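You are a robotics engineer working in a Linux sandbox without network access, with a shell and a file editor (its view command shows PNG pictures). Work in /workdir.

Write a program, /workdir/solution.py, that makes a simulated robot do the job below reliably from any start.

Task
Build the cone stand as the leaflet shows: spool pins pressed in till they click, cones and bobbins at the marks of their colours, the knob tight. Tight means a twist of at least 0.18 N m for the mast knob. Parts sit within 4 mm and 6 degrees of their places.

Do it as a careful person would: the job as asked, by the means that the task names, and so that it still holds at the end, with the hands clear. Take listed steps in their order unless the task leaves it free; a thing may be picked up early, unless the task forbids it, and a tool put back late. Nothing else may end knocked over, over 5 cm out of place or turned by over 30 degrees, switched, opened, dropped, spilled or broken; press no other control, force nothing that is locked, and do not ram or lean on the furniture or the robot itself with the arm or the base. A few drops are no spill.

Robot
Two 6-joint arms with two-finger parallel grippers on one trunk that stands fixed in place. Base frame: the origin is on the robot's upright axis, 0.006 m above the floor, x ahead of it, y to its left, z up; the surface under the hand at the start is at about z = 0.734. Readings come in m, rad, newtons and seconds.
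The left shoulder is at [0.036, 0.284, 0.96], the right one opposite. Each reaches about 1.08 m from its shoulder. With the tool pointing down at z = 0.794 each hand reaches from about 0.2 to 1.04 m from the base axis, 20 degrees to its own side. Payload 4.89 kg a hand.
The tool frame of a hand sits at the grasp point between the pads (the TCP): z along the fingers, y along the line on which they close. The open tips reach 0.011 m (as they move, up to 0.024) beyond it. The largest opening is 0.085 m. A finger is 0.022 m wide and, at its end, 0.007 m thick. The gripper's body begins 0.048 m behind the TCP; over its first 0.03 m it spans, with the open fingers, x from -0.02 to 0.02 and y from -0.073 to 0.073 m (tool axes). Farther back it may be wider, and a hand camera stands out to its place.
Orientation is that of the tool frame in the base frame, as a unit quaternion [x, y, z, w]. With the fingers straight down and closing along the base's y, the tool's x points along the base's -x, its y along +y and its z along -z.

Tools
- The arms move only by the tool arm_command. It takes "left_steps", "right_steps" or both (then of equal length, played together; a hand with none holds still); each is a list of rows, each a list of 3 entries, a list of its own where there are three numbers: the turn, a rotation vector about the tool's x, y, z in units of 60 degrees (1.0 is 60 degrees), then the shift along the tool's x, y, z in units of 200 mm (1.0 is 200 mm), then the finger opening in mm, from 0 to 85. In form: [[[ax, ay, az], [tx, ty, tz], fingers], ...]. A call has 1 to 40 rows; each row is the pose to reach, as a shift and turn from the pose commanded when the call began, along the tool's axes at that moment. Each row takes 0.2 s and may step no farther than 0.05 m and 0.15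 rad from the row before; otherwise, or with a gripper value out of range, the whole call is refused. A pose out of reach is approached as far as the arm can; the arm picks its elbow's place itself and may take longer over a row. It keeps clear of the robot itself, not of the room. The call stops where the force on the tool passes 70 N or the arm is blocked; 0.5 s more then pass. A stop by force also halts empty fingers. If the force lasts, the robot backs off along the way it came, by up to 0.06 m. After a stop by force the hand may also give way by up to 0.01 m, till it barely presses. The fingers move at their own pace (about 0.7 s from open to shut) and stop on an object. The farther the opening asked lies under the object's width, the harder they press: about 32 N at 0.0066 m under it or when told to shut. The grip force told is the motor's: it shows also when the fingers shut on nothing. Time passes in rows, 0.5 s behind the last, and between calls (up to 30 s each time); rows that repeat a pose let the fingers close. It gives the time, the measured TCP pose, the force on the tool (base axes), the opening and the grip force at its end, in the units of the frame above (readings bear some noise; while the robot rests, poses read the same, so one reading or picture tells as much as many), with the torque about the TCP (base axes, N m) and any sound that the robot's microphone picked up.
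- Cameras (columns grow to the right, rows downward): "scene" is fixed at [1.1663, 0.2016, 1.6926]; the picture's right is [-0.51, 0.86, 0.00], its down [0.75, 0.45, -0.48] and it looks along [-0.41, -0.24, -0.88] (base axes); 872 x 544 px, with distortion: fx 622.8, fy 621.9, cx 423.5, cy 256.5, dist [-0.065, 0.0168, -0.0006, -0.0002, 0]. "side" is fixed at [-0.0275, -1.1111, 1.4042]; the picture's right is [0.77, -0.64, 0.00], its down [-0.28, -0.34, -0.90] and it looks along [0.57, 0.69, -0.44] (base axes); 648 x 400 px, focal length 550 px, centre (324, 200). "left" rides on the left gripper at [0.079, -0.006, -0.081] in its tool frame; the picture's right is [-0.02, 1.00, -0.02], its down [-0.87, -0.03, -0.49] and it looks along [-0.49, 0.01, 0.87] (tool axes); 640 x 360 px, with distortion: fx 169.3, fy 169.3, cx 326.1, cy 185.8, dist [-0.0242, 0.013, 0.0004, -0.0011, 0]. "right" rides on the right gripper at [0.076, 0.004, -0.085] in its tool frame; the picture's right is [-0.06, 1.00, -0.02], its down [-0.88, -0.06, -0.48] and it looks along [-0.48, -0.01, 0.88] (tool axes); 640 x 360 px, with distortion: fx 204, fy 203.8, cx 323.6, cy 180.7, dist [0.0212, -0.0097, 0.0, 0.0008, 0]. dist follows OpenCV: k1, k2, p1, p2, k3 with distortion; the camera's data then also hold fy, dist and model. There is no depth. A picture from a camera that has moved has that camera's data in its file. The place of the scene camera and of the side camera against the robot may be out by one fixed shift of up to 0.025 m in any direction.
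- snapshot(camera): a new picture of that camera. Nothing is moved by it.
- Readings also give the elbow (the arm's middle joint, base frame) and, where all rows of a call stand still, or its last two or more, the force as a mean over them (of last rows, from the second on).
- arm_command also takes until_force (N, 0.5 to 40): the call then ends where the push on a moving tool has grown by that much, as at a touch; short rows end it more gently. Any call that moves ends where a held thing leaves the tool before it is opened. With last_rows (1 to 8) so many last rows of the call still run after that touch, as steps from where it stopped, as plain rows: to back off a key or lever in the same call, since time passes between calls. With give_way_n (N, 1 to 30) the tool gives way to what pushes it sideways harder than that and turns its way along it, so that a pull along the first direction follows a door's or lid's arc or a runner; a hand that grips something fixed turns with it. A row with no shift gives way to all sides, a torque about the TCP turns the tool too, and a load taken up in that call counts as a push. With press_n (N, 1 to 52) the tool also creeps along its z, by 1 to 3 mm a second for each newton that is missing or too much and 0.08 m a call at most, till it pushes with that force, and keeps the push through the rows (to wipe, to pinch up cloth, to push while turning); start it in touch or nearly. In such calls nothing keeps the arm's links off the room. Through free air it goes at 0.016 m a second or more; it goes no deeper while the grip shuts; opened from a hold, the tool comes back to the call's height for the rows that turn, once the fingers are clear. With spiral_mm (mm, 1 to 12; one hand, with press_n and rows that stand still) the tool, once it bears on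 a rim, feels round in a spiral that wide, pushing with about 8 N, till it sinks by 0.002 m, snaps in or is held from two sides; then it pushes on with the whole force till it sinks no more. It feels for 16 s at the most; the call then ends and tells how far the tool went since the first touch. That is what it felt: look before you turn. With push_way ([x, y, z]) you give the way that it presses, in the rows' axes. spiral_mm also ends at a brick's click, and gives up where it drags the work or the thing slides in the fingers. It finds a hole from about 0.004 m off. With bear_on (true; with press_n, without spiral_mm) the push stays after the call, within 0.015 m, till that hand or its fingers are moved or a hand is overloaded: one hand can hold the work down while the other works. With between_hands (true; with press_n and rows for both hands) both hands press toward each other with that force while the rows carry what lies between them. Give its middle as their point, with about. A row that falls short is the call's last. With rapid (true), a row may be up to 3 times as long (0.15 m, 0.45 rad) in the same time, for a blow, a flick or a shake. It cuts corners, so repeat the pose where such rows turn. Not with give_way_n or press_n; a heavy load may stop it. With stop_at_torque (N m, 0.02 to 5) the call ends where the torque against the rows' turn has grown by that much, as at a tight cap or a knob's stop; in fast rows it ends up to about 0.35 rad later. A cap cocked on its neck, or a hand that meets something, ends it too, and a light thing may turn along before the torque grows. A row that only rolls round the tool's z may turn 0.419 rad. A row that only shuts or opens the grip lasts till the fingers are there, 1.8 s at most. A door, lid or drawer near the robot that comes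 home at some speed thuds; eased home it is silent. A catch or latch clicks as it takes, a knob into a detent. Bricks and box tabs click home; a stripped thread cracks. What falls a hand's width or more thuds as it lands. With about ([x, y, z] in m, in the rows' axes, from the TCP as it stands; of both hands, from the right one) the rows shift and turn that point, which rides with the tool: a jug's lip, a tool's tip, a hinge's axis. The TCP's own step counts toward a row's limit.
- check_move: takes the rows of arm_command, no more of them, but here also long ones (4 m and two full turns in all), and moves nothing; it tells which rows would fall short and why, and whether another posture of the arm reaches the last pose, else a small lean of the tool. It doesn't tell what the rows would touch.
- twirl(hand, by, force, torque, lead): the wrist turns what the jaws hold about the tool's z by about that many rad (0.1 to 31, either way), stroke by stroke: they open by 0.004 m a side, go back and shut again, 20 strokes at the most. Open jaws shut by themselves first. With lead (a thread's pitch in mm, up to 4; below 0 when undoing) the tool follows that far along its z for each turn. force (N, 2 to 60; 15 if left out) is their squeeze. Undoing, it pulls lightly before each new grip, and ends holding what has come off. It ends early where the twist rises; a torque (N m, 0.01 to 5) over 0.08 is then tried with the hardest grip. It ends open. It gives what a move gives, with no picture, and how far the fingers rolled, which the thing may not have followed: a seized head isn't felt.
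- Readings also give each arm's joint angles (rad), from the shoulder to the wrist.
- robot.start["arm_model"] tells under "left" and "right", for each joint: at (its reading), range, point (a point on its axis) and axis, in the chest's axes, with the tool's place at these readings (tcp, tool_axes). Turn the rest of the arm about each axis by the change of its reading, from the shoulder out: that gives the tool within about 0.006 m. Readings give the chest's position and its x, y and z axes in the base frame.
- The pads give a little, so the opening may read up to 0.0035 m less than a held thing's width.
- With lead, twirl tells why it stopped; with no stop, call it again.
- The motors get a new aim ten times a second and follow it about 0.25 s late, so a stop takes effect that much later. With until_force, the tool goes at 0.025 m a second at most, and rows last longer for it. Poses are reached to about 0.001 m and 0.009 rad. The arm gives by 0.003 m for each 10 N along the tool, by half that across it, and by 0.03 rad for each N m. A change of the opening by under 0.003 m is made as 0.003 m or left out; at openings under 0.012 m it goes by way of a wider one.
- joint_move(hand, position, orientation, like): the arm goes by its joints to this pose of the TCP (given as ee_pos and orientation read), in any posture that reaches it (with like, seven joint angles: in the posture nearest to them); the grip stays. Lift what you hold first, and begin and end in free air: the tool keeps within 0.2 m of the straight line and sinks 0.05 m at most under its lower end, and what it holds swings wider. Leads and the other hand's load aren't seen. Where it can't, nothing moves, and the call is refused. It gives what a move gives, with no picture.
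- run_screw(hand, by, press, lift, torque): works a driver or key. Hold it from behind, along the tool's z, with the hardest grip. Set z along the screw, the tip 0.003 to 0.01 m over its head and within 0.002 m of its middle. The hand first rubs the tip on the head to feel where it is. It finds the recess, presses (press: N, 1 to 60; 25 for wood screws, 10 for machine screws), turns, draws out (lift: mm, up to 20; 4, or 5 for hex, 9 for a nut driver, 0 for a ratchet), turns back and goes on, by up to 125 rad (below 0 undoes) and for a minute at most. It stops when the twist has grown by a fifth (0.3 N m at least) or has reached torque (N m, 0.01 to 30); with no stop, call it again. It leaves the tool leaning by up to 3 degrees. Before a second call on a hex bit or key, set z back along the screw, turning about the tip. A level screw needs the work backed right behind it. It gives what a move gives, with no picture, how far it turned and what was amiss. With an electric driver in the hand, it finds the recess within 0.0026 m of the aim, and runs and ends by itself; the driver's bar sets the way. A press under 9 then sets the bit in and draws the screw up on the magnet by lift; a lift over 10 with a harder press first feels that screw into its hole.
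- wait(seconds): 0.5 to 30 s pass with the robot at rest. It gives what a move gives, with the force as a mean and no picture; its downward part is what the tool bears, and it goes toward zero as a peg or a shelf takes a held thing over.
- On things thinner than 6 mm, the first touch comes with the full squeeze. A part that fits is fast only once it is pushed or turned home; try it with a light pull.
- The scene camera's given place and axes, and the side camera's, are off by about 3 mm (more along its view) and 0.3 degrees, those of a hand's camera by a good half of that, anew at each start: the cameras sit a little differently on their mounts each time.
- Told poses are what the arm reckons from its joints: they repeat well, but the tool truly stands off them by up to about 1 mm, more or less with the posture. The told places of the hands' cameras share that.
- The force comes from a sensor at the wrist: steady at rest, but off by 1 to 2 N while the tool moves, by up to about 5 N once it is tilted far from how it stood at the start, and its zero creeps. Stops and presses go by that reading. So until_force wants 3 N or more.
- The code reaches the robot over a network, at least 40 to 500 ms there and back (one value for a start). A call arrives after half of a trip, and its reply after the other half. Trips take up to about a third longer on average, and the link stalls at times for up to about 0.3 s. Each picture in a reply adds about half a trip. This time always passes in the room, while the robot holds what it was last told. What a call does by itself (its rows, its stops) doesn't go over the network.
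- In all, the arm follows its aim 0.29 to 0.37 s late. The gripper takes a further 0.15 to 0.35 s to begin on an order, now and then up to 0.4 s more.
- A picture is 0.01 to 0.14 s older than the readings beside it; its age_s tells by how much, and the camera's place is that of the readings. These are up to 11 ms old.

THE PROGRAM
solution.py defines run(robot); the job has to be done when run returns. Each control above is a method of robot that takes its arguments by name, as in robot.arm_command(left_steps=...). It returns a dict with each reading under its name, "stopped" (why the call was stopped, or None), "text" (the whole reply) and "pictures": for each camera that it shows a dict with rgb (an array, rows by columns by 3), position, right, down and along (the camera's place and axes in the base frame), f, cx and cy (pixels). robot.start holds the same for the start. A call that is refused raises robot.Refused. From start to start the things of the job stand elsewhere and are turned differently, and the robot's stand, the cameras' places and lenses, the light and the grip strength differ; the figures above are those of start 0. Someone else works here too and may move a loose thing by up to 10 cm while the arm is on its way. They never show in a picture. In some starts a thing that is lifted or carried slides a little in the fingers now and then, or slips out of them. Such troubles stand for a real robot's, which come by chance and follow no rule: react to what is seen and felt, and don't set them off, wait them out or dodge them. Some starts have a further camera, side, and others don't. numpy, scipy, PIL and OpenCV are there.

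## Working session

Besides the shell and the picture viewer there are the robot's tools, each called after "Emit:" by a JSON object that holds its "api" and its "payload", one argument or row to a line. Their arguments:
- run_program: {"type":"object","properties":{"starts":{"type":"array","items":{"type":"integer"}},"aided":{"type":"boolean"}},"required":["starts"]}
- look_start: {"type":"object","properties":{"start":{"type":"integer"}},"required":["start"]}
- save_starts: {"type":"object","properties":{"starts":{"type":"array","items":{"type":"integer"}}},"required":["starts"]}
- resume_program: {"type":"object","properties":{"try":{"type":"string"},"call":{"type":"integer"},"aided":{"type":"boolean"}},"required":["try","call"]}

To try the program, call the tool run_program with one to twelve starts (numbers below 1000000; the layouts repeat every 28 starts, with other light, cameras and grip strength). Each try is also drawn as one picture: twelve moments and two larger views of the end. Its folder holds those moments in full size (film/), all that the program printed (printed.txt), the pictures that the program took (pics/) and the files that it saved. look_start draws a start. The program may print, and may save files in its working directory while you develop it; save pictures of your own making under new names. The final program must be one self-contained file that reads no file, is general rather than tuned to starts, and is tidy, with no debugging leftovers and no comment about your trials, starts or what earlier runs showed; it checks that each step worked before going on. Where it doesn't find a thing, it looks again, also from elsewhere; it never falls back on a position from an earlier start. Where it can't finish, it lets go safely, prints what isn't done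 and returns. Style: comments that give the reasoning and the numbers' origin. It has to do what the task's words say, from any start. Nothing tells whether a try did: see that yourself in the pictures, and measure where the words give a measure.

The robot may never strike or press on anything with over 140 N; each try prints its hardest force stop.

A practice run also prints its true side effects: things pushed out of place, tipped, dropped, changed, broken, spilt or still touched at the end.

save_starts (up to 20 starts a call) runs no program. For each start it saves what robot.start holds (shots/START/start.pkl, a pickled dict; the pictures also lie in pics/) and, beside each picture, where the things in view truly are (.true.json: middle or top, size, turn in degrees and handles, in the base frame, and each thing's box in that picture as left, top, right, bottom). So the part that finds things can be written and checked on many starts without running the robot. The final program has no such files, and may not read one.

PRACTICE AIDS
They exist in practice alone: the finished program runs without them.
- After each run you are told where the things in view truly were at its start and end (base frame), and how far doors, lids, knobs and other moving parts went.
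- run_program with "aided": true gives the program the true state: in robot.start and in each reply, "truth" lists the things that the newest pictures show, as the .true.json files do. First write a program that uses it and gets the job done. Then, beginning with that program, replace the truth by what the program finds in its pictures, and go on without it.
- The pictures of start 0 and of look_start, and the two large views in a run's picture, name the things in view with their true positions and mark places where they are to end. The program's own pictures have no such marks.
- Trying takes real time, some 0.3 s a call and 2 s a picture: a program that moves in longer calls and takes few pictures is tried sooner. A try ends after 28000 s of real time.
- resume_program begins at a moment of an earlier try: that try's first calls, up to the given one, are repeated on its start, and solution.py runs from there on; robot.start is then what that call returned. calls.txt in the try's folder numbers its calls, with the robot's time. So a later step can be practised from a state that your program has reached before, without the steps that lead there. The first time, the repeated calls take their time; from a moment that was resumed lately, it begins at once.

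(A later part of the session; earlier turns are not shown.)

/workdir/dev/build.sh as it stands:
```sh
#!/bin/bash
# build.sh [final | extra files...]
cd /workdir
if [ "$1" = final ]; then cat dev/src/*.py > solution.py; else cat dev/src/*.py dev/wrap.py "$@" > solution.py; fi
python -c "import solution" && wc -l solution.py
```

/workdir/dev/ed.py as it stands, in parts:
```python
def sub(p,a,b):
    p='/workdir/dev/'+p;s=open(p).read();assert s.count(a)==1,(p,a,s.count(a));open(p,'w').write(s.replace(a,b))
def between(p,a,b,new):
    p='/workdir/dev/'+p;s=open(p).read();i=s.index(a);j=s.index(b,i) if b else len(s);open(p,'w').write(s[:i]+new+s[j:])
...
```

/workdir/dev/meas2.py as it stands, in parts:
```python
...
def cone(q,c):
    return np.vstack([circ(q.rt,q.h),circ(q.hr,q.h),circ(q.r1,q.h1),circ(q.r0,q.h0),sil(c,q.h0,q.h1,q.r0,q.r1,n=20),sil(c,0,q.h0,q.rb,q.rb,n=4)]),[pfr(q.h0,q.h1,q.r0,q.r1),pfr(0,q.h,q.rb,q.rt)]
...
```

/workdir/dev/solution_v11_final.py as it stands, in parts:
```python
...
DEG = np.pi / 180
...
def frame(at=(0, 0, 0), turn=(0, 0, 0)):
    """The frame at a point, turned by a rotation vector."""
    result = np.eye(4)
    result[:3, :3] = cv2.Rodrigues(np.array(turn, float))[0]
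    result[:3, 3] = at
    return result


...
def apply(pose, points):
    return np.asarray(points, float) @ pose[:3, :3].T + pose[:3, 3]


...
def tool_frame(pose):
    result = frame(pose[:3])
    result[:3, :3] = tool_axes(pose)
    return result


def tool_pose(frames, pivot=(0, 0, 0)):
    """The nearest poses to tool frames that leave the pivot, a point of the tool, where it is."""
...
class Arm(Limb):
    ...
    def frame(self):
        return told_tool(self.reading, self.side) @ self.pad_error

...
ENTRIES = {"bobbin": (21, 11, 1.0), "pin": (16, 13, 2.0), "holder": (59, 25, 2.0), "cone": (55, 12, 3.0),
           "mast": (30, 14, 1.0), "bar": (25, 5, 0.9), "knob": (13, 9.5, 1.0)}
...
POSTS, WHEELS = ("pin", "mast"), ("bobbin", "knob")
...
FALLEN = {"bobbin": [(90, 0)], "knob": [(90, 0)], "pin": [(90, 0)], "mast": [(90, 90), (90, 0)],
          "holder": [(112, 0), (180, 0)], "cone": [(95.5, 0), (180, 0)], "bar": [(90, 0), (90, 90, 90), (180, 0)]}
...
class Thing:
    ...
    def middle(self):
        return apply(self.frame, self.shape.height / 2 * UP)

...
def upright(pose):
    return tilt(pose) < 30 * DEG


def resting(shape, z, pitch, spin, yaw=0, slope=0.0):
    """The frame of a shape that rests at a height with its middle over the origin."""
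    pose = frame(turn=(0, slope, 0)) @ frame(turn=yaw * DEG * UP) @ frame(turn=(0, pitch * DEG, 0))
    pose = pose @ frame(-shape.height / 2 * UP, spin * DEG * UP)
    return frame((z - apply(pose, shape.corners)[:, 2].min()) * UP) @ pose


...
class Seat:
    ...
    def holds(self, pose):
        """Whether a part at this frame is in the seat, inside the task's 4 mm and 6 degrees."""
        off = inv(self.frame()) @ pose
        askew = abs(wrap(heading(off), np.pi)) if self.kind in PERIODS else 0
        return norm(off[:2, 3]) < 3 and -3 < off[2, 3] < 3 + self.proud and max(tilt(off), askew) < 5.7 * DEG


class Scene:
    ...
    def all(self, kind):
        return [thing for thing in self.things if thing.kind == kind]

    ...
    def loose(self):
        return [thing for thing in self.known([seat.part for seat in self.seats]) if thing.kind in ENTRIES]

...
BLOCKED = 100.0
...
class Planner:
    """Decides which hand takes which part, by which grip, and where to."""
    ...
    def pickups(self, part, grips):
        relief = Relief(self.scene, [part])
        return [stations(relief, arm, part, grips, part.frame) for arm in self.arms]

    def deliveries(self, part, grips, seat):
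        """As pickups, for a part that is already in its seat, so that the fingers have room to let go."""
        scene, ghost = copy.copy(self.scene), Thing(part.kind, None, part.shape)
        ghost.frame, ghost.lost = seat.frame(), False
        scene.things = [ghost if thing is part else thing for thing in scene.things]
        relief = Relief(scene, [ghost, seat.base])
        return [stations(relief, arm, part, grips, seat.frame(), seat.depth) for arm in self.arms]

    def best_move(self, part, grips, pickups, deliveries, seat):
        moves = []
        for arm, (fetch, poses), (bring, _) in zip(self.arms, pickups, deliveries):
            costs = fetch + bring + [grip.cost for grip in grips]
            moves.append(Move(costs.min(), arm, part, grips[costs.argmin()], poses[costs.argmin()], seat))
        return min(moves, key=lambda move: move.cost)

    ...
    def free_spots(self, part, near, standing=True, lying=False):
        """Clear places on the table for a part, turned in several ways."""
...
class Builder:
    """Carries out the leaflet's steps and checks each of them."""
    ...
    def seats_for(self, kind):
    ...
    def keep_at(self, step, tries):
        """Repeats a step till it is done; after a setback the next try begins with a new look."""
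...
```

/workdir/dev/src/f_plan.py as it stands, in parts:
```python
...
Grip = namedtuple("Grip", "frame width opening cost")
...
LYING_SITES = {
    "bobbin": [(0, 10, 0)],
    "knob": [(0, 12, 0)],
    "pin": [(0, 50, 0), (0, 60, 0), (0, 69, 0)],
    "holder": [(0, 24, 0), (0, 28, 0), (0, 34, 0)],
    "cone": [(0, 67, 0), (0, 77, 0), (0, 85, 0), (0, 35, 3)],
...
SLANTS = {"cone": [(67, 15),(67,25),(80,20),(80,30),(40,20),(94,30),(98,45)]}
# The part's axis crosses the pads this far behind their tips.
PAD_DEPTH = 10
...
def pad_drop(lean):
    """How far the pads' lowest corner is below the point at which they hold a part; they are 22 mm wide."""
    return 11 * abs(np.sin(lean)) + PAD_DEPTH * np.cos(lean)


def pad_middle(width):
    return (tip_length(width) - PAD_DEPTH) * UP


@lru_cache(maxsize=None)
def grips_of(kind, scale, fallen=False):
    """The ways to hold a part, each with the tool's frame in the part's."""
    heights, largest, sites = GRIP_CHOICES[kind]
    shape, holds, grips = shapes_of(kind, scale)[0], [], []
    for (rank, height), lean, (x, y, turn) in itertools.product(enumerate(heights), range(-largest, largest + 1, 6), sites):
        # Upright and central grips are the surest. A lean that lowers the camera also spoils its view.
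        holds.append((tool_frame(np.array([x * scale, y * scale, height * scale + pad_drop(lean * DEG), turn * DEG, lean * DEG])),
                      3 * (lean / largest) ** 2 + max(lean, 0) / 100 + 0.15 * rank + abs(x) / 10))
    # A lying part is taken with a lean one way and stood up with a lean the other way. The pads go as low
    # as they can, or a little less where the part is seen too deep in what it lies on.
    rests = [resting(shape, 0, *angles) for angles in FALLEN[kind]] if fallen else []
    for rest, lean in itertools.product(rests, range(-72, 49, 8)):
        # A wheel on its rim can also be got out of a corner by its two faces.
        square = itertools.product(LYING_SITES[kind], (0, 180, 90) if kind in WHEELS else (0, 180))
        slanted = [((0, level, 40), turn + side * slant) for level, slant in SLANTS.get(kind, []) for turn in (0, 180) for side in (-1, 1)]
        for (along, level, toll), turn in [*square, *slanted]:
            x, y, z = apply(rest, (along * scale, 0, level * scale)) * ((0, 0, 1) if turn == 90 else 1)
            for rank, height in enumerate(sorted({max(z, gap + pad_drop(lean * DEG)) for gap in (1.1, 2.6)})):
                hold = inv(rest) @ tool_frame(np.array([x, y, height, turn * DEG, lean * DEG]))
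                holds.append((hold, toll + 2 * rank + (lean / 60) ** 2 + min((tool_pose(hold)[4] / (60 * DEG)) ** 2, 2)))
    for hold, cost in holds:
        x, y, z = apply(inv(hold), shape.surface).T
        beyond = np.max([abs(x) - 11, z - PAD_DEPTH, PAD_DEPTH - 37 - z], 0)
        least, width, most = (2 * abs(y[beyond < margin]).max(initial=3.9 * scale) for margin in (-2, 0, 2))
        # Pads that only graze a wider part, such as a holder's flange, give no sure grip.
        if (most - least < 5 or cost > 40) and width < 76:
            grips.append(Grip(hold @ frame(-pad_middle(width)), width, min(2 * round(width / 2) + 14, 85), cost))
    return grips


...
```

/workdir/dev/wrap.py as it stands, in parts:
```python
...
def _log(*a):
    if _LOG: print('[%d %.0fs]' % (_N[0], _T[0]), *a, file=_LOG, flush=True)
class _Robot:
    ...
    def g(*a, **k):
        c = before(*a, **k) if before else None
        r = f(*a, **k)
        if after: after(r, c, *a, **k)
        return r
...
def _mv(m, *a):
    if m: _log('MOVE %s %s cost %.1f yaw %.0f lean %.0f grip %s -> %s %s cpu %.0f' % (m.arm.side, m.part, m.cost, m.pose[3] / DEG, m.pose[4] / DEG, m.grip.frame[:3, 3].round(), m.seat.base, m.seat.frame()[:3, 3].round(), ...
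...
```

```bash
cd /workdir; cp dev/src_v11/f_plan.py dev/src/f_plan.py; python - <<'E'
exec(open('/workdir/dev/ed.py').read())
sub(F,'''# The part's axis crosses the pads''','''# A part that lies crosswise at the end of the arms' reach is taken at a slant, which lets the hand lean outward.
# The pads then either hold it so, or turn it square for the next try. As (z, slant in degrees); the jaws'
# opening allows no more slant on a cone. These grips cost more than any other that is not blocked.
SLANTED_SITES = {"pin": [(37, 45)], "holder": [(28, 45)], "cone": [(40, 20), (80, 30)], "mast": [(90, 45)]}
LAST_RESORT = 40
# The part's axis crosses the pads''')
sub(F,'''@lru_cache(maxsize=None)
def grips_of(''','''def lying_sites(kind):
    """Where and which way round the pads may sit on a lying part, as (x, z, turn in degrees, cost)."""
    # A wheel on its rim can also be got out of a corner by its two faces.
    for (along, level, toll), turn in itertools.product(LYING_SITES[kind], (0, 180, 90) if kind in WHEELS else (0, 180)):
        yield along, level, turn, toll
    for (level, slant), turn, side in itertools.product(SLANTED_SITES.get(kind, []), (0, 180), (-1, 1)):
        yield 0, level, turn + side * slant, LAST_RESORT


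@lru_cache(maxsize=None)
def grips_of(''')
between(F,'''    for rest, lean in itertools.product(rests, range(-72, 49, 8)):''','''    for hold, cost in holds:''','''    for rest, lean, (along, level, turn, toll) in itertools.product(rests, range(-72, 49, 8), lying_sites(kind) if fallen else []):
        x, y, z = apply(rest, (along * scale, 0, level * scale)) * ((0, 0, 1) if turn == 90 else 1)
        for rank, height in enumerate(sorted({max(z, gap + pad_drop(lean * DEG)) for gap in (1.1, 2.6)})):
            hold = inv(rest) @ tool_frame(np.array([x, y, height, turn * DEG, lean * DEG]))
            holds.append((hold, toll + 2 * rank + (lean / 60) ** 2 + min((tool_pose(hold)[4] / (60 * DEG)) ** 2, 2)))
''')
sub(F,'''    rests = [resting(shape, 0, *angles) for angles in FALLEN[kind]] if fallen else []
    for rest, lean, (along, level, turn, toll) in itertools.product(rests, range(-72, 49, 8), lying_sites(kind) if fallen else []):
''','''    ways = itertools.product(FALLEN[kind], range(-72, 49, 8), lying_sites(kind)) if fallen else []
    for angles, lean, (along, level, turn, toll) in ways:
        rest = resting(shape, 0, *angles)
''')
sub(F,'''        # Pads that only graze a wider part, such as a holder's flange, give no sure grip.
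        if most - least < 5:
            grips.append(Grip(hold @ frame(-pad_middle(width)), width, 2 * round(width / 2) + 14, cost))''','''        # Pads that only graze a wider part, such as a holder's flange, give no sure grip. The jaws open to 85 mm.
        if (most - least < 5 or cost >= LAST_RESORT) and width < 76:
            grips.append(Grip(hold @ frame(-pad_middle(width)), width, min(2 * round(width / 2) + 14, 85), cost))''')
E
diff dev/src_v11/f_plan.py dev/src/f_plan.py; cat dev/x_resume.py dev/mkresume.py; cat dev/wrap.py
python - <<'E'
import importlib.util,sys,numpy as np
sp=importlib.util.spec_from_file_location('old','/workdir/dev/solution_v11_final.py');old=importlib.util.module_from_spec(sp);sp.loader.exec_module(old);O=old
exec(open('/workdir/dev/lib.py').read())
for s in (.93,1.07):
  for k in ENTRIES:
    for f in (False,True):
        a=O.grips_of(k,s,f);n=grips_of(k,s,f);b=[g for g in n if g.cost<40]
        same=len(a)==len(b) and all(np.allclose(x.frame,y.frame) and x[1:]==y[1:] for x,y in zip(a,b))
        if f or not same: print(k,s,len(a),len(b),len(n),same,end='; ')
E
```

```text
139a140,144
> # A part that lies crosswise at the end of the arms' reach is taken at a slant, which lets the hand lean outward.
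> # The pads then either hold it so, or turn it square for the next try. As (z, slant in degrees); the jaws'
> # opening allows no more slant on a cone. These grips cost more than any other that is not blocked.
> SLANTED_SITES = {"pin": [(37, 45)], "holder": [(28, 45)], "cone": [(40, 20), (80, 30)], "mast": [(90, 45)]}
> LAST_RESORT = 40
154a160,168
> def lying_sites(kind):
>     """Where and which way round the pads may sit on a lying part, as (x, z, turn in degrees, cost)."""
>     # A wheel on its rim can also be got out of a corner by its two faces.
>     for (along, level, toll), turn in itertools.product(LYING_SITES[kind], (0, 180, 90) if kind in WHEELS else (0, 180)):
>         yield along, level, turn, toll
>     for (level, slant), turn, side in itertools.product(SLANTED_SITES.get(kind, []), (0, 180), (-1, 1)):
>         yield 0, level, turn + side * slant, LAST_RESORT
> 
> 
166,173c180,186
<     rests = [resting(shape, 0, *angles) for angles in FALLEN[kind]] if fallen else []
<     for rest, lean in itertools.product(rests, range(-72, 49, 8)):
<         # A wheel on its rim can also be got out of a corner by its two faces.
<         for (along, level, toll), turn in itertools.product(LYING_SITES[kind], (0, 180, 90) if kind in WHEELS else (0, 180)):
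<             x, y, z = apply(rest, (along * scale, 0, level * scale)) * ((0, 0, 1) if turn == 90 else 1)
<             for rank, height in enumerate(sorted({max(z, gap + pad_drop(lean * DEG)) for gap in (1.1, 2.6)})):
<                 hold = inv(rest) @ tool_frame(np.array([x, y, height, turn * DEG, lean * DEG]))
<                 holds.append((hold, toll + 2 * rank + (lean / 60) ** 2 + min((tool_pose(hold)[4] / (60 * DEG)) ** 2, 2)))
---
>     ways = itertools.product(FALLEN[kind], range(-72, 49, 8), lying_sites(kind)) if fallen else []
>     for angles, lean, (along, level, turn, toll) in ways:
>         rest = resting(shape, 0, *angles)
>         x, y, z = apply(rest, (along * scale, 0, level * scale)) * ((0, 0, 1) if turn == 90 else 1)
>         for rank, height in enumerate(sorted({max(z, gap + pad_drop(lean * DEG)) for gap in (1.1, 2.6)})):
>             hold = inv(rest) @ tool_frame(np.array([x, y, height, turn * DEG, lean * DEG]))
>             holds.append((hold, toll + 2 * rank + (lean / 60) ** 2 + min((tool_pose(hold)[4] / (60 * DEG)) ** 2, 2)))
178,180c191,193
<         # Pads that only graze a wider part, such as a holder's flange, give no sure grip.
<         if most - least < 5:
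<             grips.append(Grip(hold @ frame(-pad_middle(width)), width, 2 * round(width / 2) + 14, cost))
---
>         # Pads that only graze a wider part, such as a holder's flange, give no sure grip. The jaws open to 85 mm.
>         if (most - least < 5 or cost >= LAST_RESORT) and width < 76:
>             grips.append(Grip(hold @ frame(-pad_middle(width)), width, min(2 * round(width / 2) + 14, 85), cost))

_R = pickle.load(open('/workdir/dev/resume.pkl', 'rb'))
_limb = Limb.__init__
Limb.__init__ = lambda s, start, side: _limb(s, _R['start'], side)
def _build(b):
    now = b.arms[0].reading; _restore(b, _R['state'])
    for a in b.arms: a.reading = now if 'left_ee_pos' in now else a.reading
    for d in _R['views']:
        v = View.__new__(View); vars(v).update(d, hand=[Solid(c) for c in d['hand']]); b.scene.earlier_views.append(v)
    b.keep_at(b.advance, 11)
    b.keep_at(lambda: b.advance() and b.inspect(), 10)
Builder.build = _build
# mkresume.py RUN CALL : writes /workdir/dev/resume.pkl for dev/x_resume.py
import warnings;warnings.simplefilter('ignore')
exec(open('/workdir/dev/lib.py').read())
r=Replay(sys.argv[1]);n=int(sys.argv[2]);B=state_at(r,n);ns=sorted(r.files);L=open(r.d+'/log.txt').read()
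m=int(re.search(r'\[(\d+) \d+s\] MOVE \w+ mast',L)[1]);kk=[k for k in ns if k<=m][-12:] if m<=n else ns[:12]
V=[view_at(r,B,k) for k in kk]
pickle.dump(dict(start=r.start,state=r.states[n],views=[{**vars(v),'hand':[s.corners for s in v.hand]} for v in V]),open('/workdir/dev/resume.pkl','wb'))


# ======== development wrapper (not part of the final program)
import pickle, time, os, traceback, resource
np.set_printoptions(precision=2, suppress=True, linewidth=200)
_LOG = None; _N = [0]; _REC = []; _T = [0.0]; _TRUTH = [[]]
def _log(*a):
    if _LOG: print('[%d %.0fs]' % (_N[0], _T[0]), *a, file=_LOG, flush=True)
class _Robot:
    def __init__(s, r): s.r = r; s.start = r.start; s.Refused = r.Refused
    def __getattr__(s, name):
        def call(**kw):
            _N[0] += 1; o = getattr(s.r, name)(**kw); _T[0] = o.get('time_s', _T[0]); _TRUTH[0] = o.get('truth') or _TRUTH[0]
            _REC.append((_N[0], name, kw, {**o, 'pictures': {c: {k: v for k, v in p.items() if k != 'rgb'} for c, p in o['pictures'].items()}}))
            opt = {k: v for k, v in kw.items() if 'steps' not in k}
            if name != 'snapshot' and (opt or o['stopped'] or o.get('heard')):
                sd = 'left' if 'left_steps' in kw else 'right'
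                _log('  cmd', opt, (o['stopped'] or '-')[-110:][:45], o.get('heard') or '', 'z', o[sd + '_ee_pos'][2], 'F', o[sd + '_force'], 'Tz', o[sd + '_torque'][2], 'w', o[sd + '_gripper_width'])
            return o
        return call
_NAMES = dict(foot='foot', bar='bar', pin='pin', holder='holder', cone='thread cone', mast='mast', bobbin='bobbin', knob='knob')
def _terr(t, pose=None):
    m = apply(t.frame if pose is None else pose, t.shape.height / 2 * UP)
    d = [(m - 1e3 * np.array(u['centre']), u['tilt']) for u in _TRUTH[0] if _NAMES.get(t.kind, '?') in u['name']]
    if not d: return ''
    e, tl = min(d, key=lambda e: norm(e[0])); return 'ERR %s tilt %s' % (e.round(1), tl)
def _hook(cls, name, after=None, before=None):
    f = getattr(cls, name)
    def g(*a, **k):
        c = before(*a, **k) if before else None
        r = f(*a, **k)
        if after: after(r, c, *a, **k)
        return r
    setattr(cls, name, staticmethod(g) if isinstance(vars(cls).get(name), staticmethod) else g)
_fit = fit; _FITS = []
def fit(*a, **k):
    m = _fit(*a, **k); _FITS.append(m); del _FITS[:-6]; return m
_SEEN = []
def _ms(m): return '%s s%.2f sh%.2f' % (m.values, m.score, m.share)
_hook(Scene, 'sight', lambda r, c, s, t, *a, **k: _SEEN.append((t, r, None if t.local is None else r.frame[:3, 3] - t.frame[:3, 3])))
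def _clear(*a, **k): _SEEN.clear()
_hook(Scene, 'refresh', lambda r, c, s, v: _log('  refresh', *['%s %d/%d/%.1f' % (t.kind[:3], 100 * x.merit, 100 * x.share, norm(d)) for t, x, d in _SEEN if x.share > .2], 'foot', _terr(s.foot), *['MISSED %s' % t for t in s.things if t.lost and t.local is not None]), _clear)
_audit = Scene.audit
def _a(s, v):
    _clear()
    try: _audit(s, v)
    finally: _log('AUDIT', *['%s %d/%.1f' % (t.kind[:3], 100 * x.merit, x.share) for t, x, d in _SEEN])
Scene.audit = _a
def _all(r, c, s, *a, **k): _log('things', *['%s %s;' % (t, 'LOST' if t.lost else _terr(t)[4:] or t.frame[:3, 3].round()) for t in s.things if c is None or t in c], 'cpu %.0f' % time.process_time())
_hook(Scene, 'find_lost', _all, lambda s, *a, **k: [t for t in s.things if t.lost])
def _cal(r, c, s, arms, v):
    _log('CAL table %.1f scale %.4f' % (s.table, s.scale), *[(a.camera_error[:3, 3], 1e3 * Rotation.from_matrix(a.camera_error[:3, :3]).as_rotvec(), a.pad_error[:3, 3]) for a in arms]); _all(r, None, s)
_hook(Scene, 'calibrate', _cal)
def _state(b):
    T = b.scene.things; ix = lambda t: T.index(t) if t in T else None
    return dict(scene={k: v for k, v in vars(b.scene).items() if k not in ('things', 'foot', 'seats', 'earlier_views', 'unconfirmed')},
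        b={k: v for k, v in vars(b).items() if k not in ('arms', 'scene', 'planner', 'move')}, ground=b.planner.ground,
        things=[{**vars(t), 'parent': ix(t.parent), 'shape': shapes_of(t.kind, b.scene.scale).index(t.shape)} for t in T],
        seats=[{**vars(s), 'base': ix(s.base), 'part': ix(s.part)} for s in b.scene.seats],
        arms=[dict(pad_error=a.pad_error, camera_error=a.camera_error, opening=a.opening, reading={**a.reading, 'pictures': {}}) for a in b.arms])
def _restore(b, d):
    vars(b.scene).update(d['scene']); b.scene.failures = np.pad(b.scene.failures, ((0, 0), (0, 6 - b.scene.failures.shape[1]))); vars(b).update(d['b']); T = b.scene.things = [Thing.__new__(Thing) for _ in d['things']]; b.scene.foot = T[0]; g = lambda i: None if i is None else T[i]
    for t, e in zip(T, d['things']): vars(t).update({'alarms': 0, 'airborne': False, **e}, parent=g(e['parent']), shape=shapes_of(e['kind'], b.scene.scale)[e['shape']])
    b.scene.seats = [Seat.__new__(Seat) for _ in d['seats']]
    for s, e in zip(b.scene.seats, d['seats']): vars(s).update(e, base=g(e['base']), part=g(e['part']))
    for a, e in zip(b.arms, d['arms']): vars(a).update(e)
    b.planner = Planner.__new__(Planner); vars(b.planner).update(scene=b.scene, arms=b.arms, ground=d.get('ground'))
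_STATES = {}
_B = [None]
_hook(Builder, '__init__', lambda r, c, b, *a: _B.__setitem__(0, b))
def _keep(*a, **k):
    if not any(arm.held for arm in _B[0].arms): _STATES[_N[0]] = copy.deepcopy(_state(_B[0]))
def _mv(m, *a):
    if m: _log('MOVE %s %s cost %.1f yaw %.0f lean %.0f grip %s -> %s %s cpu %.0f' % (m.arm.side, m.part, m.cost, m.pose[3] / DEG, m.pose[4] / DEG, m.grip.frame[:3, 3].round(), m.seat.base, m.seat.frame()[:3, 3].round(), time.process_time()))
_hook(Planner, 'choose', _mv, _keep)
_hook(Planner, 'foot_move', _mv, _keep)
_hook(Builder, 'tighten', lambda r, *a: _log('TIGHT', r), _keep)
_hook(Builder, 'pick', lambda r, c, b, m: _log('  picked w %.1f of %.1f merit %.2f' % (m.arm.width, m.grip.width, _SEEN[-1][1].merit), _terr(m.part, _SEEN[-1][1].frame)))
_hook(Builder, 'check_grip', lambda r, c, b, a, v: _log('  grip', *map(_ms, _FITS[-2:]), _terr(a.held)))
_hook(Builder, 'thread_in', lambda r, c, a, s, aim: _log('  THREAD %s calls %d gap %.1f' % (s.kind, _N[0] - c, a.pose[2] - aim(0)[2])), lambda *a: _N[0])
_hook(Builder, 'sound_pin', lambda r, c, a, rim: _log('  SOUND', (a.held.local - c)[:3, 3]), lambda a, rim: a.held.local.copy())
_hook(Builder, 'press_pin', lambda r, c, b, s: _log('  THUMB ok'), lambda b, s: _log('  THUMB', _terr(s.part)))
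_TW = []
_hook(Twister, 'gauge', lambda r, c, t: _log('GAUGE', t.arm.side, t.stroke[0], t.stroke[-1], t.idle(np.linspace(t.first, t.last, 6))))
_hook(Twister, 'twist', lambda r, c, t: _TW.append(('o' if t.arm.opening else '') + '%d' % round(100 * r)))
_hook(Twister, 'turn', lambda r, c, t: _TW.append('(%.1f)|' % (t.first - t.arm.pose[3])))
_hook(Twister, 'run_down', lambda r, c, t: (_log('TWISTS', *_TW), _TW.clear()))
_hook(Builder, 'confirm', lambda r, c, b, s, v: _log('  confirm', s.part, *['m%.2f sh%.2f %s t%.1f' % (x.merit, x.share, d, tilt(x.frame) / DEG) for t, x, d in _SEEN], _terr(s.part)), _clear)
_init = Setback.__init__
Setback.__init__ = lambda s, *a: (_init(s, *a), _log('SETBACK', *a))[0]
_build0 = Builder.build
def _bt(b):
    try: _build0(b)
    except Setback: raise
    except Exception: _log(traceback.format_exc()); raise
Builder.build = _bt
_run = run
def run(robot):
    global _LOG
    _LOG = open('log.txt', 'w'); t0 = time.time(); _log(os.getcwd(), os.cpu_count(), os.path.exists('/workdir/dev'))
    try: _run(_Robot(robot))
    except Exception: print(traceback.format_exc()[-900:]); _log(traceback.format_exc())
    finally:
        _log('END cpu %.0f real %.0f rss %d' % (time.process_time(), time.time() - t0, resource.getrusage(0).ru_maxrss / 1e3))
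        pickle.dump(dict(start=robot.start, rec=_REC, states=_STATES), open('rec.pkl', 'wb'))
bobbin 0.93 135 135 135 True; pin 0.93 255 255 383 True; holder 0.93 367 367 611 True; cone 0.93 337 337 579 True; mast 0.93 766 766 1022 True; bar 0.93 630 630 630 True; knob 0.93 135 135 135 True; bobbin 1.07 135 135 135 True; pin 1.07 255 255 383 True; holder 1.07 338 338 466 True; cone 1.07 329 329 549 True; mast 1.07 766 766 1022 True; bar 1.07 630 630 630 True; knob 1.07 132 132 132 True; 
```

```bash
cd /workdir; cat > dev/x_slant.py <<'E'

# lays one part of each kind down, then allows only slanted grips for its first pickup
open('/workdir/dev/resume.pkl', 'rb').close()
_STAGE = {}; _ONLY = [None]; _choose1 = Planner.choose; _pickups1 = Planner.pickups
def _pk(s, part, grips):
    r = _pickups1(s, part, grips)
    return [(c + 200 * np.array([g.cost < LAST_RESORT for g in grips]), p) for c, p in r] if part is _ONLY[0] else r
Planner.pickups = _pk
def _ch(s, seats):
    kind = seats[0].kind; stage = _STAGE.get(kind)
    if kind in SLANTED_SITES and stage is None:
        grips = [g for g in grips_of(kind, s.scene.scale, True) if g.cost < LAST_RESORT]
        part = min([p for p in s.scene.loose() if p.kind == kind], key=lambda p: p.middle[0]); pk = s.pickups(part, grips)
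        spots = s.free_spots(part, np.array([s.ground[0, 0] + 80, 0]), False, True)
        m = min([s.best_move(part, grips, pk, s.deliveries(part, grips, x), x) for x in spots], key=lambda m: m.cost, default=None)
        _STAGE[kind] = 0
        if m and m.cost < BLOCKED: _STAGE[kind] = part; _log('LAY'); _mv(m); return m
    elif stage and not upright(stage.frame):
        _ONLY[0] = stage; _log('SLANT')
        try: return _choose1(s, seats)
        finally: _ONLY[0] = None; _STAGE[kind] = 0
    return _choose1(s, seats)
Planner.choose = _ch
def _short(b):
    b.keep_at(b.survey, 3)
    for kind in ('pin', 'holder', 'cone', 'mast'):
        if kind == 'cone': b.keep_at(b.draw_foot_near, 3)
        seats = b.seats_for(kind); b.scene.seats += seats
        b.keep_at(b.advance, 12 + 3 * len(seats))
Builder.build = _short
E
dev/build.sh dev/x_slant.py
```

```text
2473 solution.py
```

Emit:
{"api": "run_program", "payload": {
  "starts": [240,241,252,256],
  "aided": true
}}

```text
start 240: the program ran to its end; ended at 1236 s after 382 calls; force stops 0; side effects: none; picture: runs/038_start240/film.png
truly, at the start (base frame, m): cone stand foot middle [0.816, -0.085, 0.772], turned -96.0 degrees; cone holder middle [0.604, -0.53, 0.768], turned 126.0 degrees; thread cone middle [0.776, 0.271, 0.802], turned -94.0 degrees; cone holder middle [0.638, -0.169, 0.768], turned -28.0 degrees; thread cone middle [0.75, 0.131, 0.802], turned 127.0 degrees; cone holder middle [0.951, -0.243, 0.768], turned 171.0 degrees; thread cone middle [0.873, 0.243, 0.802], turned -112.0 degrees; cone holder middle [0.634, -0.325, 0.768], turned 29.0 degrees; thread cone middle [0.67, 0.188, 0.802], turned -172.0 degrees; wound bobbin middle [0.627, 0.136, 0.756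], turned -173.0 degrees; wound bobbin middle [0.591, 0.019, 0.756], turned -114.0 degrees; guide mast middle [0.753, -0.473, 0.854], turned 53.0 degrees; thread guide bar middle [0.913, 0.432, 0.756], turned -173.0 degrees; spool pin middle [0.859, -0.333, 0.794], turned 64.0 degrees; spool pin middle [0.833, -0.367, 0.794], turned 106.0 degrees; spool pin middle [0.808, -0.4, 0.794], turned -90.0 degrees
truly, at the end (base frame, m): cone stand foot middle [0.816, -0.085, 0.772], turned -96.0 degrees; cone holder middle [0.802, -0.207, 0.799], turned 107.0 degrees; thread cone middle [0.826, 0.037, 0.837], turned -159.0 degrees; cone holder middle [0.809, -0.125, 0.799], turned -2.0 degrees; thread cone middle [0.818, -0.044, 0.837], turned 77.0 degrees; cone holder middle [0.826, 0.037, 0.799], turned -148.0 degrees; thread cone middle [0.809, -0.124, 0.837], turned -162.0 degrees; cone holder middle [0.818, -0.044, 0.799], turned 69.0 degrees; thread cone middle [0.802, -0.207, 0.837], turned 171.0 degrees; wound bobbin middle [0.627, 0.136, 0.756], turned -173.0 degrees; wound bobbin middle [0.591, 0.019, 0.756], turned -114.0 degrees; guide mast middle [0.872, -0.091, 0.863], turned 84.0 degrees; thread guide bar middle [0.913, 0.432, 0.756], turned -173.0 degrees; spool pin middle [0.826, 0.037, 0.803], turned -69.0 degrees; spool pin middle [0.801, -0.207, 0.803], turned 62.0 degrees; spool pin middle [0.809, -0.125, 0.803], turned -73.0 degrees
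Setback: the fingers shut to 0 mm on the pin, not to 22
Setback: the leaflet is not where it was
Setback: the fingers shut to 54 mm on the blue cone, not to 70
Setback: the fingers shut to 21 mm on the mast, not to 43
Not done: bar not placed, knob not placed, purple bobbin not placed, pink bobbin not placed, no last check

start 241: the program ran to its end; ended at 1241 s after 415 calls; force stops 0; side effects: none; picture: runs/038_start241/film.png
truly, at the start (base frame, m): cone stand foot middle [0.825, -0.105, 0.762], turned -92.0 degrees; cone holder middle [0.666, -0.277, 0.757], turned 44.0 degrees; thread cone middle [0.76, 0.121, 0.789], turned 178.0 degrees; cone holder middle [0.625, -0.474, 0.757], turned 95.0 degrees; thread cone middle [0.674, 0.144, 0.789], turned -77.0 degrees; cone holder middle [0.71, -0.331, 0.757], turned 155.0 degrees; thread cone middle [0.956, 0.084, 0.789], turned -20.0 degrees; cone holder middle [0.761, -0.458, 0.757], turned 172.0 degrees; thread cone middle [0.84, 0.144, 0.789], turned 30.0 degrees; wound bobbin middle [0.617, -0.06, 0.746], turned -8.0 degrees; wound bobbin middle [0.734, 0.037, 0.746], turned 5.0 degrees; guide mast middle [0.937, -0.459, 0.838], turned 89.0 degrees; thread guide bar middle [0.935, 0.332, 0.746], turned -39.0 degrees; spool pin middle [0.939, -0.296, 0.782], turned 30.0 degrees; spool pin middle [0.939, -0.335, 0.782], turned -101.0 degrees; spool pin middle [0.938, -0.374, 0.782], turned 137.0 degrees
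truly, at the end (base frame, m): cone stand foot middle [0.825, -0.105, 0.762], turned -92.0 degrees; cone holder middle [0.826, 0.009, 0.787], turned 88.0 degrees; thread cone middle [0.827, 0.009, 0.822], turned 132.0 degrees; cone holder middle [0.82, -0.218, 0.787], turned 16.0 degrees; thread cone middle [0.824, -0.067, 0.822], turned -77.0 degrees; cone holder middle [0.823, -0.067, 0.787], turned -146.0 degrees; thread cone middle [0.822, -0.142, 0.822], turned -36.0 degrees; cone holder middle [0.821, -0.143, 0.787], turned -129.0 degrees; thread cone middle [0.819, -0.218, 0.822], turned 119.0 degrees; wound bobbin middle [0.617, -0.06, 0.746], turned -8.0 degrees; wound bobbin middle [0.706, 0.098, 0.746], turned 3.0 degrees; guide mast middle [0.878, -0.106, 0.846], turned 88.0 degrees; thread guide bar middle [0.935, 0.332, 0.746], turned -39.0 degrees; spool pin middle [0.822, -0.143, 0.791], turned 45.0 degrees; spool pin middle [0.82, -0.219, 0.791], turned -102.0 degrees; spool pin middle [0.826, 0.009, 0.791], turned -118.0 degrees
Setback: the pin cannot be brought to its place as it is held
Setback: the pin cannot be brought to its place as it is held
Setback: the pin is not where it was
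Setback: the fingers shut to 49 mm on the holder, not to 74
Setback: the yellow cone is not where it was
Setback: the fingers shut to 21 mm on the mast, not to 41
Not done: bar not placed, knob not placed, purple bobbin not placed, pink bobbin not placed, no last check

start 252: the program ran to its end; ended at 1760 s after 620 calls; force stops 0; side effects: none; picture: runs/038_start252/film.png
truly, at the start (base frame, m): cone stand foot middle [0.803, -0.164, 0.756], turned -95.0 degrees; cone holder middle [0.779, -0.457, 0.751], turned -19.0 degrees; thread cone middle [0.668, 0.127, 0.783], turned -106.0 degrees; cone holder middle [0.637, -0.622, 0.751], turned 174.0 degrees; thread cone middle [0.927, 0.086, 0.783], turned -22.0 degrees; cone holder middle [0.674, -0.481, 0.751], turned -158.0 degrees; thread cone middle [0.77, 0.043, 0.783], turned 77.0 degrees; cone holder middle [0.588, -0.565, 0.751], turned 91.0 degrees; thread cone middle [0.799, 0.113, 0.783], turned 127.0 degrees; wound bobbin middle [0.638, 0.015, 0.74], turned 163.0 degrees; wound bobbin middle [0.603, -0.369, 0.74], turned 0.0 degrees; guide mast middle [0.855, -0.598, 0.832], turned 98.0 degrees; thread guide bar middle [0.763, 0.262, 0.753], turned 14.0 degrees; spool pin middle [0.86, -0.443, 0.776], turned 105.0 degrees; spool pin middle [0.863, -0.482, 0.776], turned 72.0 degrees; spool pin middle [0.866, -0.521, 0.776], turned 53.0 degrees
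truly, at the end (base frame, m): cone stand foot middle [0.803, -0.164, 0.756], turned -95.0 degrees; cone holder middle [0.81, -0.05, 0.781], turned 52.0 degrees; thread cone middle [0.668, 0.127, 0.783], turned -106.0 degrees; cone holder middle [0.792, -0.277, 0.781], turned -115.0 degrees; thread cone middle [0.927, 0.086, 0.783], turned -22.0 degrees; cone holder middle [0.798, -0.202, 0.781], turned -102.0 degrees; thread cone middle [0.77, 0.043, 0.783], turned 77.0 degrees; cone holder middle [0.631, -0.064, 0.752], turned -52.0 degrees; thread cone middle [0.799, 0.113, 0.783], turned 127.0 degrees; wound bobbin middle [0.638, 0.015, 0.74], turned 163.0 degrees; wound bobbin middle [0.603, -0.369, 0.74], turned 0.0 degrees; guide mast middle [0.855, -0.598, 0.832], turned 98.0 degrees; thread guide bar middle [0.763, 0.262, 0.753], turned 14.0 degrees; spool pin middle [0.81, -0.05, 0.784], turned 110.0 degrees; spool pin middle [0.792, -0.277, 0.784], turned 154.0 degrees; spool pin middle [0.798, -0.201, 0.784], turned 134.0 degrees
Setback: the fingers shut to 0 mm on the pin, not to 20
Setback: the fingers shut to 49 mm on the holder, not to 74
Setback: no hand can get at the next holder or its place
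Setback: the holder is not where it was
Setback: the holder is not where it was
Setback: the holder is not where it was
Setback: the holder is not where it was
Setback: the holder is not to be seen
Setback: the holder is not where it was
Setback: there is no clear way for the left hand
Setback: there is no clear way for the left hand
Setback: there is no clear way for the left hand
Setback: there is no clear way for the left hand
Setback: there is no clear way for the left hand
Setback: there is no clear way for the left hand
Setback: there is no clear way for the left hand
Setback: there is no clear way for the left hand
Setback: there is no clear way for the left hand
Setback: there is no clear way for the left hand
Setback: there is no clear way for the left hand
Setback: there is no clear way for the left hand
Stopped: Setback('there is no clear way for the left hand')
Not done: mast not placed, red cone not placed, yellow cone not placed, green cone not placed, blue cone not placed, bar not placed, holder not placed, knob not placed, purple bobbin not placed, pink bobbin not placed, no last check

start 256: the program ran to its end; ended at 1481 s after 487 calls; force stops 0; side effects: none; picture: runs/038_start256/film.png
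truly, at the start (base frame, m): cone stand foot middle [0.81, -0.093, 0.761], turned -81.0 degrees; cone holder middle [0.741, -0.351, 0.757], turned 20.0 degrees; thread cone middle [0.728, 0.173, 0.789], turned -157.0 degrees; cone holder middle [0.759, -0.47, 0.757], turned 39.0 degrees; thread cone middle [0.965, 0.073, 0.789], turned -164.0 degrees; cone holder middle [0.635, -0.121, 0.757], turned -51.0 degrees; thread cone middle [0.86, 0.131, 0.789], turned -46.0 degrees; cone holder middle [0.624, -0.322, 0.757], turned -21.0 degrees; thread cone middle [0.694, 0.102, 0.789], turned -112.0 degrees; wound bobbin middle [0.673, 0.012, 0.745], turned -7.0 degrees; wound bobbin middle [0.641, -0.22, 0.745], turned -95.0 degrees; guide mast middle [0.9, -0.5, 0.839], turned 104.0 degrees; thread guide bar middle [0.78, 0.278, 0.757], turned -166.0 degrees; spool pin middle [0.838, -0.351, 0.782], turned -96.0 degrees; spool pin middle [0.848, -0.39, 0.782], turned -137.0 degrees; spool pin middle [0.858, -0.429, 0.782], turned 142.0 degrees
truly, at the end (base frame, m): cone stand foot middle [0.81, -0.093, 0.761], turned -81.0 degrees; cone holder middle [0.789, 0.022, 0.787], turned 75.0 degrees; thread cone middle [0.789, 0.023, 0.824], turned 166.0 degrees; cone holder middle [0.802, -0.055, 0.787], turned 110.0 degrees; thread cone middle [0.802, -0.055, 0.824], turned 176.0 degrees; cone holder middle [0.813, -0.132, 0.787], turned -12.0 degrees; thread cone middle [0.813, -0.132, 0.824], turned -67.0 degrees; cone holder middle [0.825, -0.209, 0.787], turned -57.0 degrees; thread cone middle [0.825, -0.209, 0.824], turned -117.0 degrees; wound bobbin middle [0.673, 0.012, 0.745], turned -7.0 degrees; wound bobbin middle [0.641, -0.22, 0.745], turned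 -95.0 degrees; guide mast middle [0.863, -0.085, 0.848], turned 99.0 degrees; thread guide bar middle [0.78, 0.278, 0.757], turned -166.0 degrees; spool pin middle [0.825, -0.209, 0.791], turned 166.0 degrees; spool pin middle [0.814, -0.132, 0.791], turned 126.0 degrees; spool pin middle [0.802, -0.055, 0.791], turned -120.0 degrees
Setback: the pin cannot be brought to its place as it is held
Setback: the pin cannot be brought to its place as it is held
Setback: the pin is not where it was
Setback: a move was refused: row 1 steps farther than a row can; nothing moved
Setback: the blue cone is not where it was
Setback: the fingers shut to 20 mm on the mast, not to 43
Setback: the fingers shut to 0 mm on the mast, not to 10
Setback: the knob is not where it was
Setback: the fingers shut to 0 mm on the mast, not to 18
Setback: the fingers shut to 0 mm on the mast, not to 10
Not done: bar not placed, knob not placed, purple bobbin not placed, pink bobbin not placed, no last check
```

```bash
cd /workdir; cp dev/solution_v11_final.py solution.py; grep -E "LAY|SLANT|MOVE|SETBACK|things|picked" runs/038_start252/log.txt | cut -c1-190 | tail -n +4 | awk '!/no clear way/ || c++<1' | tail -48
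```

```text
[174 497s] SETBACK the fingers shut to 49 mm on the holder, not to 74
[196 538s] things holder LOST; cpu 249
[222 594s] things holder [ 339.3 -336.8    1.6] tilt 0; cpu 342
[222 594s] MOVE right holder cost 0.0 yaw -30 lean 0 grip [ 0.  0. 32.] -> pin [ 791. -277.  763.] cpu 431
[227 636s]   picked w 32.8 of 32.6 merit 0.76 ERR [ -0.3  -0.  -50. ] tilt 0
[233 650s] MOVE right holder cost 0.0 yaw -16 lean 0 grip [ 0.  0. 32.] -> pin [810. -50. 763.] cpu 521
[238 690s]   picked w 31.5 of 32.6 merit 0.90 ERR [  0.2  -0.8 -49.9] tilt 1
[244 705s] MOVE right holder cost 0.0 yaw -15 lean 0 grip [ 0.  0. 32.] -> pin [ 797. -202.  763.] cpu 582
[250 748s]   picked w 31.5 of 32.6 merit 0.79 ERR [ -0.1  -0.6 -49.9] tilt 0
[256 762s] SETBACK no hand can get at the next holder or its place
[280 830s] things holder LOST; cpu 623
[306 885s] things holder [-60.  508.4   8.2] tilt 112; cpu 717
[306 885s] MOVE left holder cost 1.6 yaw -95 lean -57 grip [-7.  0. 34.] -> pin [ 804. -126.  763.] cpu 719
[310 925s] SETBACK the holder is not where it was
[332 964s] things holder LOST; cpu 741
[358 1023s] things holder [ 2.8 -9.1 -2.1] tilt 0; cpu 831
[358 1023s] MOVE right holder cost 8.1 yaw -35 lean 32 grip [-7.  0. 18.] -> None [663. -56. 759.] cpu 857
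[360 1056s] SETBACK the holder is not where it was
[383 1101s] things holder LOST; cpu 881
[409 1162s] things holder [  79.6 -333.9  -30. ] tilt 0; cpu 973
[409 1162s] MOVE right holder cost 3.7 yaw 104 lean 30 grip [-7.  0. 38.] -> pin [ 804. -126.  763.] cpu 973
[412 1198s] SETBACK the holder is not where it was
[437 1245s] things holder LOST; cpu 994
[463 1302s] things holder [-177.6  509.6    8.2] tilt 112; cpu 1087
[463 1302s] MOVE left holder cost 1.6 yaw -95 lean -57 grip [-7.  0. 34.] -> pin [ 804. -126.  763.] cpu 1089
[467 1342s] SETBACK the holder is not where it was
[489 1381s] things holder LOST; cpu 1108
[515 1436s] things holder LOST; cpu 1189
[515 1436s] SETBACK the holder is not to be seen
[537 1504s] things holder LOST; cpu 1210
[563 1562s] things holder [  79.7 -333.9  -30. ] tilt 0; cpu 1306
[563 1562s] MOVE right holder cost 3.7 yaw 104 lean 30 grip [-7.  0. 38.] -> pin [ 804. -126.  763.] cpu 1306
[566 1598s] SETBACK the holder is not where it was
[592 1646s] things holder LOST; cpu 1327
[618 1704s] things holder [-112.6  553.9   11.8] tilt 112; cpu 1416
[618 1704s] MOVE left holder cost 2.5 yaw 175 lean -32 grip [-13.   0.  41.] -> pin [ 804. -126.  763.] cpu 1418
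[619 1737s] SETBACK there is no clear way for the left hand
[619 1737s] MOVE left holder cost 2.5 yaw 175 lean -32 grip [-13.   0.  41.] -> pin [ 804. -126.  763.] cpu 1420
[619 1737s] MOVE left holder cost 2.5 yaw 175 lean -32 grip [-13.   0.  41.] -> pin [ 804. -126.  763.] cpu 1423
[619 1737s] MOVE left holder cost 2.5 yaw 175 lean -32 grip [-13.   0.  41.] -> pin [ 804. -126.  763.] cpu 1425
[619 1737s] MOVE left holder cost 2.5 yaw 175 lean -32 grip [-13.   0.  41.] -> pin [ 804. -126.  763.] cpu 1428
[619 1737s] MOVE left holder cost 2.5 yaw 175 lean -32 grip [-13.   0.  41.] -> pin [ 804. -126.  763.] cpu 1430
[619 1737s] MOVE left holder cost 2.5 yaw 175 lean -32 grip [-13.   0.  41.] -> pin [ 804. -126.  763.] cpu 1432
[619 1737s] MOVE left holder cost 2.5 yaw 175 lean -32 grip [-13.   0.  41.] -> pin [ 804. -126.  763.] cpu 1434
[619 1737s] MOVE left holder cost 2.5 yaw 175 lean -32 grip [-13.   0.  41.] -> pin [ 804. -126.  763.] cpu 1435
[619 1737s] MOVE left holder cost 2.5 yaw 175 lean -32 grip [-13.   0.  41.] -> pin [ 804. -126.  763.] cpu 1436
[619 1737s] MOVE left holder cost 2.5 yaw 175 lean -32 grip [-13.   0.  41.] -> pin [ 804. -126.  763.] cpu 1438
[619 1737s] MOVE left holder cost 2.5 yaw 175 lean -32 grip [-13.   0.  41.] -> pin [ 804. -126.  763.] cpu 1439
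```

```bash
cd /workdir; grep -B9 -A3 "refused" runs/038_start256/log.txt | cut -c1-170; echo; grep -E "LAY|SLANT|MOVE|SETBACK|things|picked" runs/038_start256/log.txt | cut -c1-170 | tail -28
```

```text
[167 458s]   cmd {'until_force': 5} l changed by as much as was asked; the comman  z 0.8414 F [0.3, 0.9, 0.1] Tz -0.02 w 0.0079
[168 459s]   SOUND [ 0.01 -0.    0.03]
[169 464s]   cmd {'until_force': 5} l changed by as much as was asked; the comman  z 0.8307 F [0.5, 2.0, -0.2] Tz -0.01 w 0.0079
[169 464s]   THREAD pin calls 1 gap 5.3
[170 467s]   cmd {'until_force': 24} l changed by as much as was asked; the comman snap z 0.8254 F [1.7, 2.3, 0.8] Tz -0.04 w 0.0079
[173 471s]   refresh foo 81/68/0.7 lea 89/42/1.4 pin 67/75/1.1 pin 65/80/0.7 pin 54/79/0.9 con 79/78/1.0 con 79/47/0.3 con 102/35/0.3 con 94/100/1.0 bar 58/53/0.6 cra 47/
[173 471s]   confirm pin m0.71 sh0.83 [ 0.05 -0.02  1.46] t0.1 ERR [-12.7  76.9  -1.3] tilt 0
[173 471s] LAY
[173 471s] MOVE left holder cost 2.2 yaw -165 lean -64 grip [-15.  -0.  39.] -> None [640. 175. 764.] cpu 217
[177 497s] SETBACK a move was refused: row 1 steps farther than a row can; nothing moved
[177 497s] MOVE right holder cost 0.0 yaw 15 lean 0 grip [ 0.  0. 32.] -> pin [ 813. -132.  768.] cpu 220
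[182 514s]   refresh foo 61/27/0.2 pin 11/37/0.1 con 99/23/0.3 hol 88/100/0.3 hol 80/100/0.5 hol 83/29/0.4 hol 76/100/0.4 bob 100/100/0.3 foot ERR [-0.5 -0.3 -0.8] tilt 0
[183 517s]   cmd {'until_force': 7} -  z 0.772 F [0.9, 0.3, -0.4] Tz 0.02 w 0.0475

[268 778s]   picked w 45.6 of 44.8 merit 0.72 ERR [  0.2   0.4 -74.5] tilt 94
[275 796s] MOVE left green cone cost 0.6 yaw -15 lean 12 grip [-2.  0. 85.] -> pin [ 813. -132.  772.] cpu 340
[282 819s]   picked w 45.6 of 45.5 merit 0.97 ERR [ -0.3   0.2 -62.8] tilt 0
[288 833s] MOVE left yellow cone cost 0.8 yaw -15 lean 18 grip [-4.  0. 86.] -> pin [801. -55. 772.] cpu 343
[293 847s]   picked w 45.6 of 45.5 merit 0.95 ERR [  0.1  -0.7 -62.8] tilt 1
[299 862s] MOVE left red cone cost 0.0 yaw -15 lean -0 grip [ 0.  0. 83.] -> pin [789.  22. 772.] cpu 346
[304 875s]   picked w 45.6 of 46.3 merit 0.98 ERR [ -0.5   0.3 -62.8] tilt 0
[310 889s] LAY
[310 889s] MOVE right mast cost 1.2 yaw 15 lean 42 grip [ -0.  20. 165.] -> None [ 624. -120.  743.] cpu 374
[316 934s]   picked w 18.0 of 18.0 merit 0.65 ERR [  1.9  -0.4 -75.8] tilt 0
[322 948s] SLANT
[322 948s] MOVE left mast cost 44.6 yaw -45 lean 40 grip [ 5. 20. 95.] -> None [ 624. -120.  743.] cpu 415
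[332 1001s] SETBACK the fingers shut to 20 mm on the mast, not to 43
[355 1047s] things mast [168.6 202.2   3.2] tilt 90; cpu 551
[355 1047s] MOVE left mast cost 4.9 yaw -32 lean -16 grip [-18.   0. 144.] -> None [624.  70. 747.] cpu 592
[363 1094s] SETBACK the fingers shut to 0 mm on the mast, not to 10
[385 1137s] things mast [118.  247.2   6.8] tilt 90; cpu 733
[385 1137s] MOVE left mast cost 7.8 yaw -46 lean 38 grip [-0. 22. 87.] -> None [794. 150. 743.] cpu 769
[389 1177s] SETBACK the knob is not where it was
[411 1221s] things knob [669. -52. 738.]; cpu 777
[411 1221s] MOVE left mast cost 7.8 yaw -46 lean 38 grip [-0. 22. 87.] -> None [794. 150. 743.] cpu 812
[418 1268s] SETBACK the fingers shut to 0 mm on the mast, not to 18
[440 1313s] things mast [293.5 134.6   3.3] tilt 90; cpu 953
[440 1313s] MOVE left mast cost 5.4 yaw -31 lean 16 grip [-18.   0. 136.] -> None [624.  95. 747.] cpu 985
[448 1362s] SETBACK the fingers shut to 0 mm on the mast, not to 10
[470 1405s] things mast [-0.7 -0.2 -0.7] tilt 90; cpu 1120
[470 1405s] MOVE right mast cost 1.2 yaw 127 lean -48 grip [ -0.  20. 165.] -> foot [862. -85. 752.] cpu 1123
[476 1449s]   picked w 18.0 of 18.0 merit 0.67 ERR [  0.2  -0.2 -33.7] tilt 90
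```

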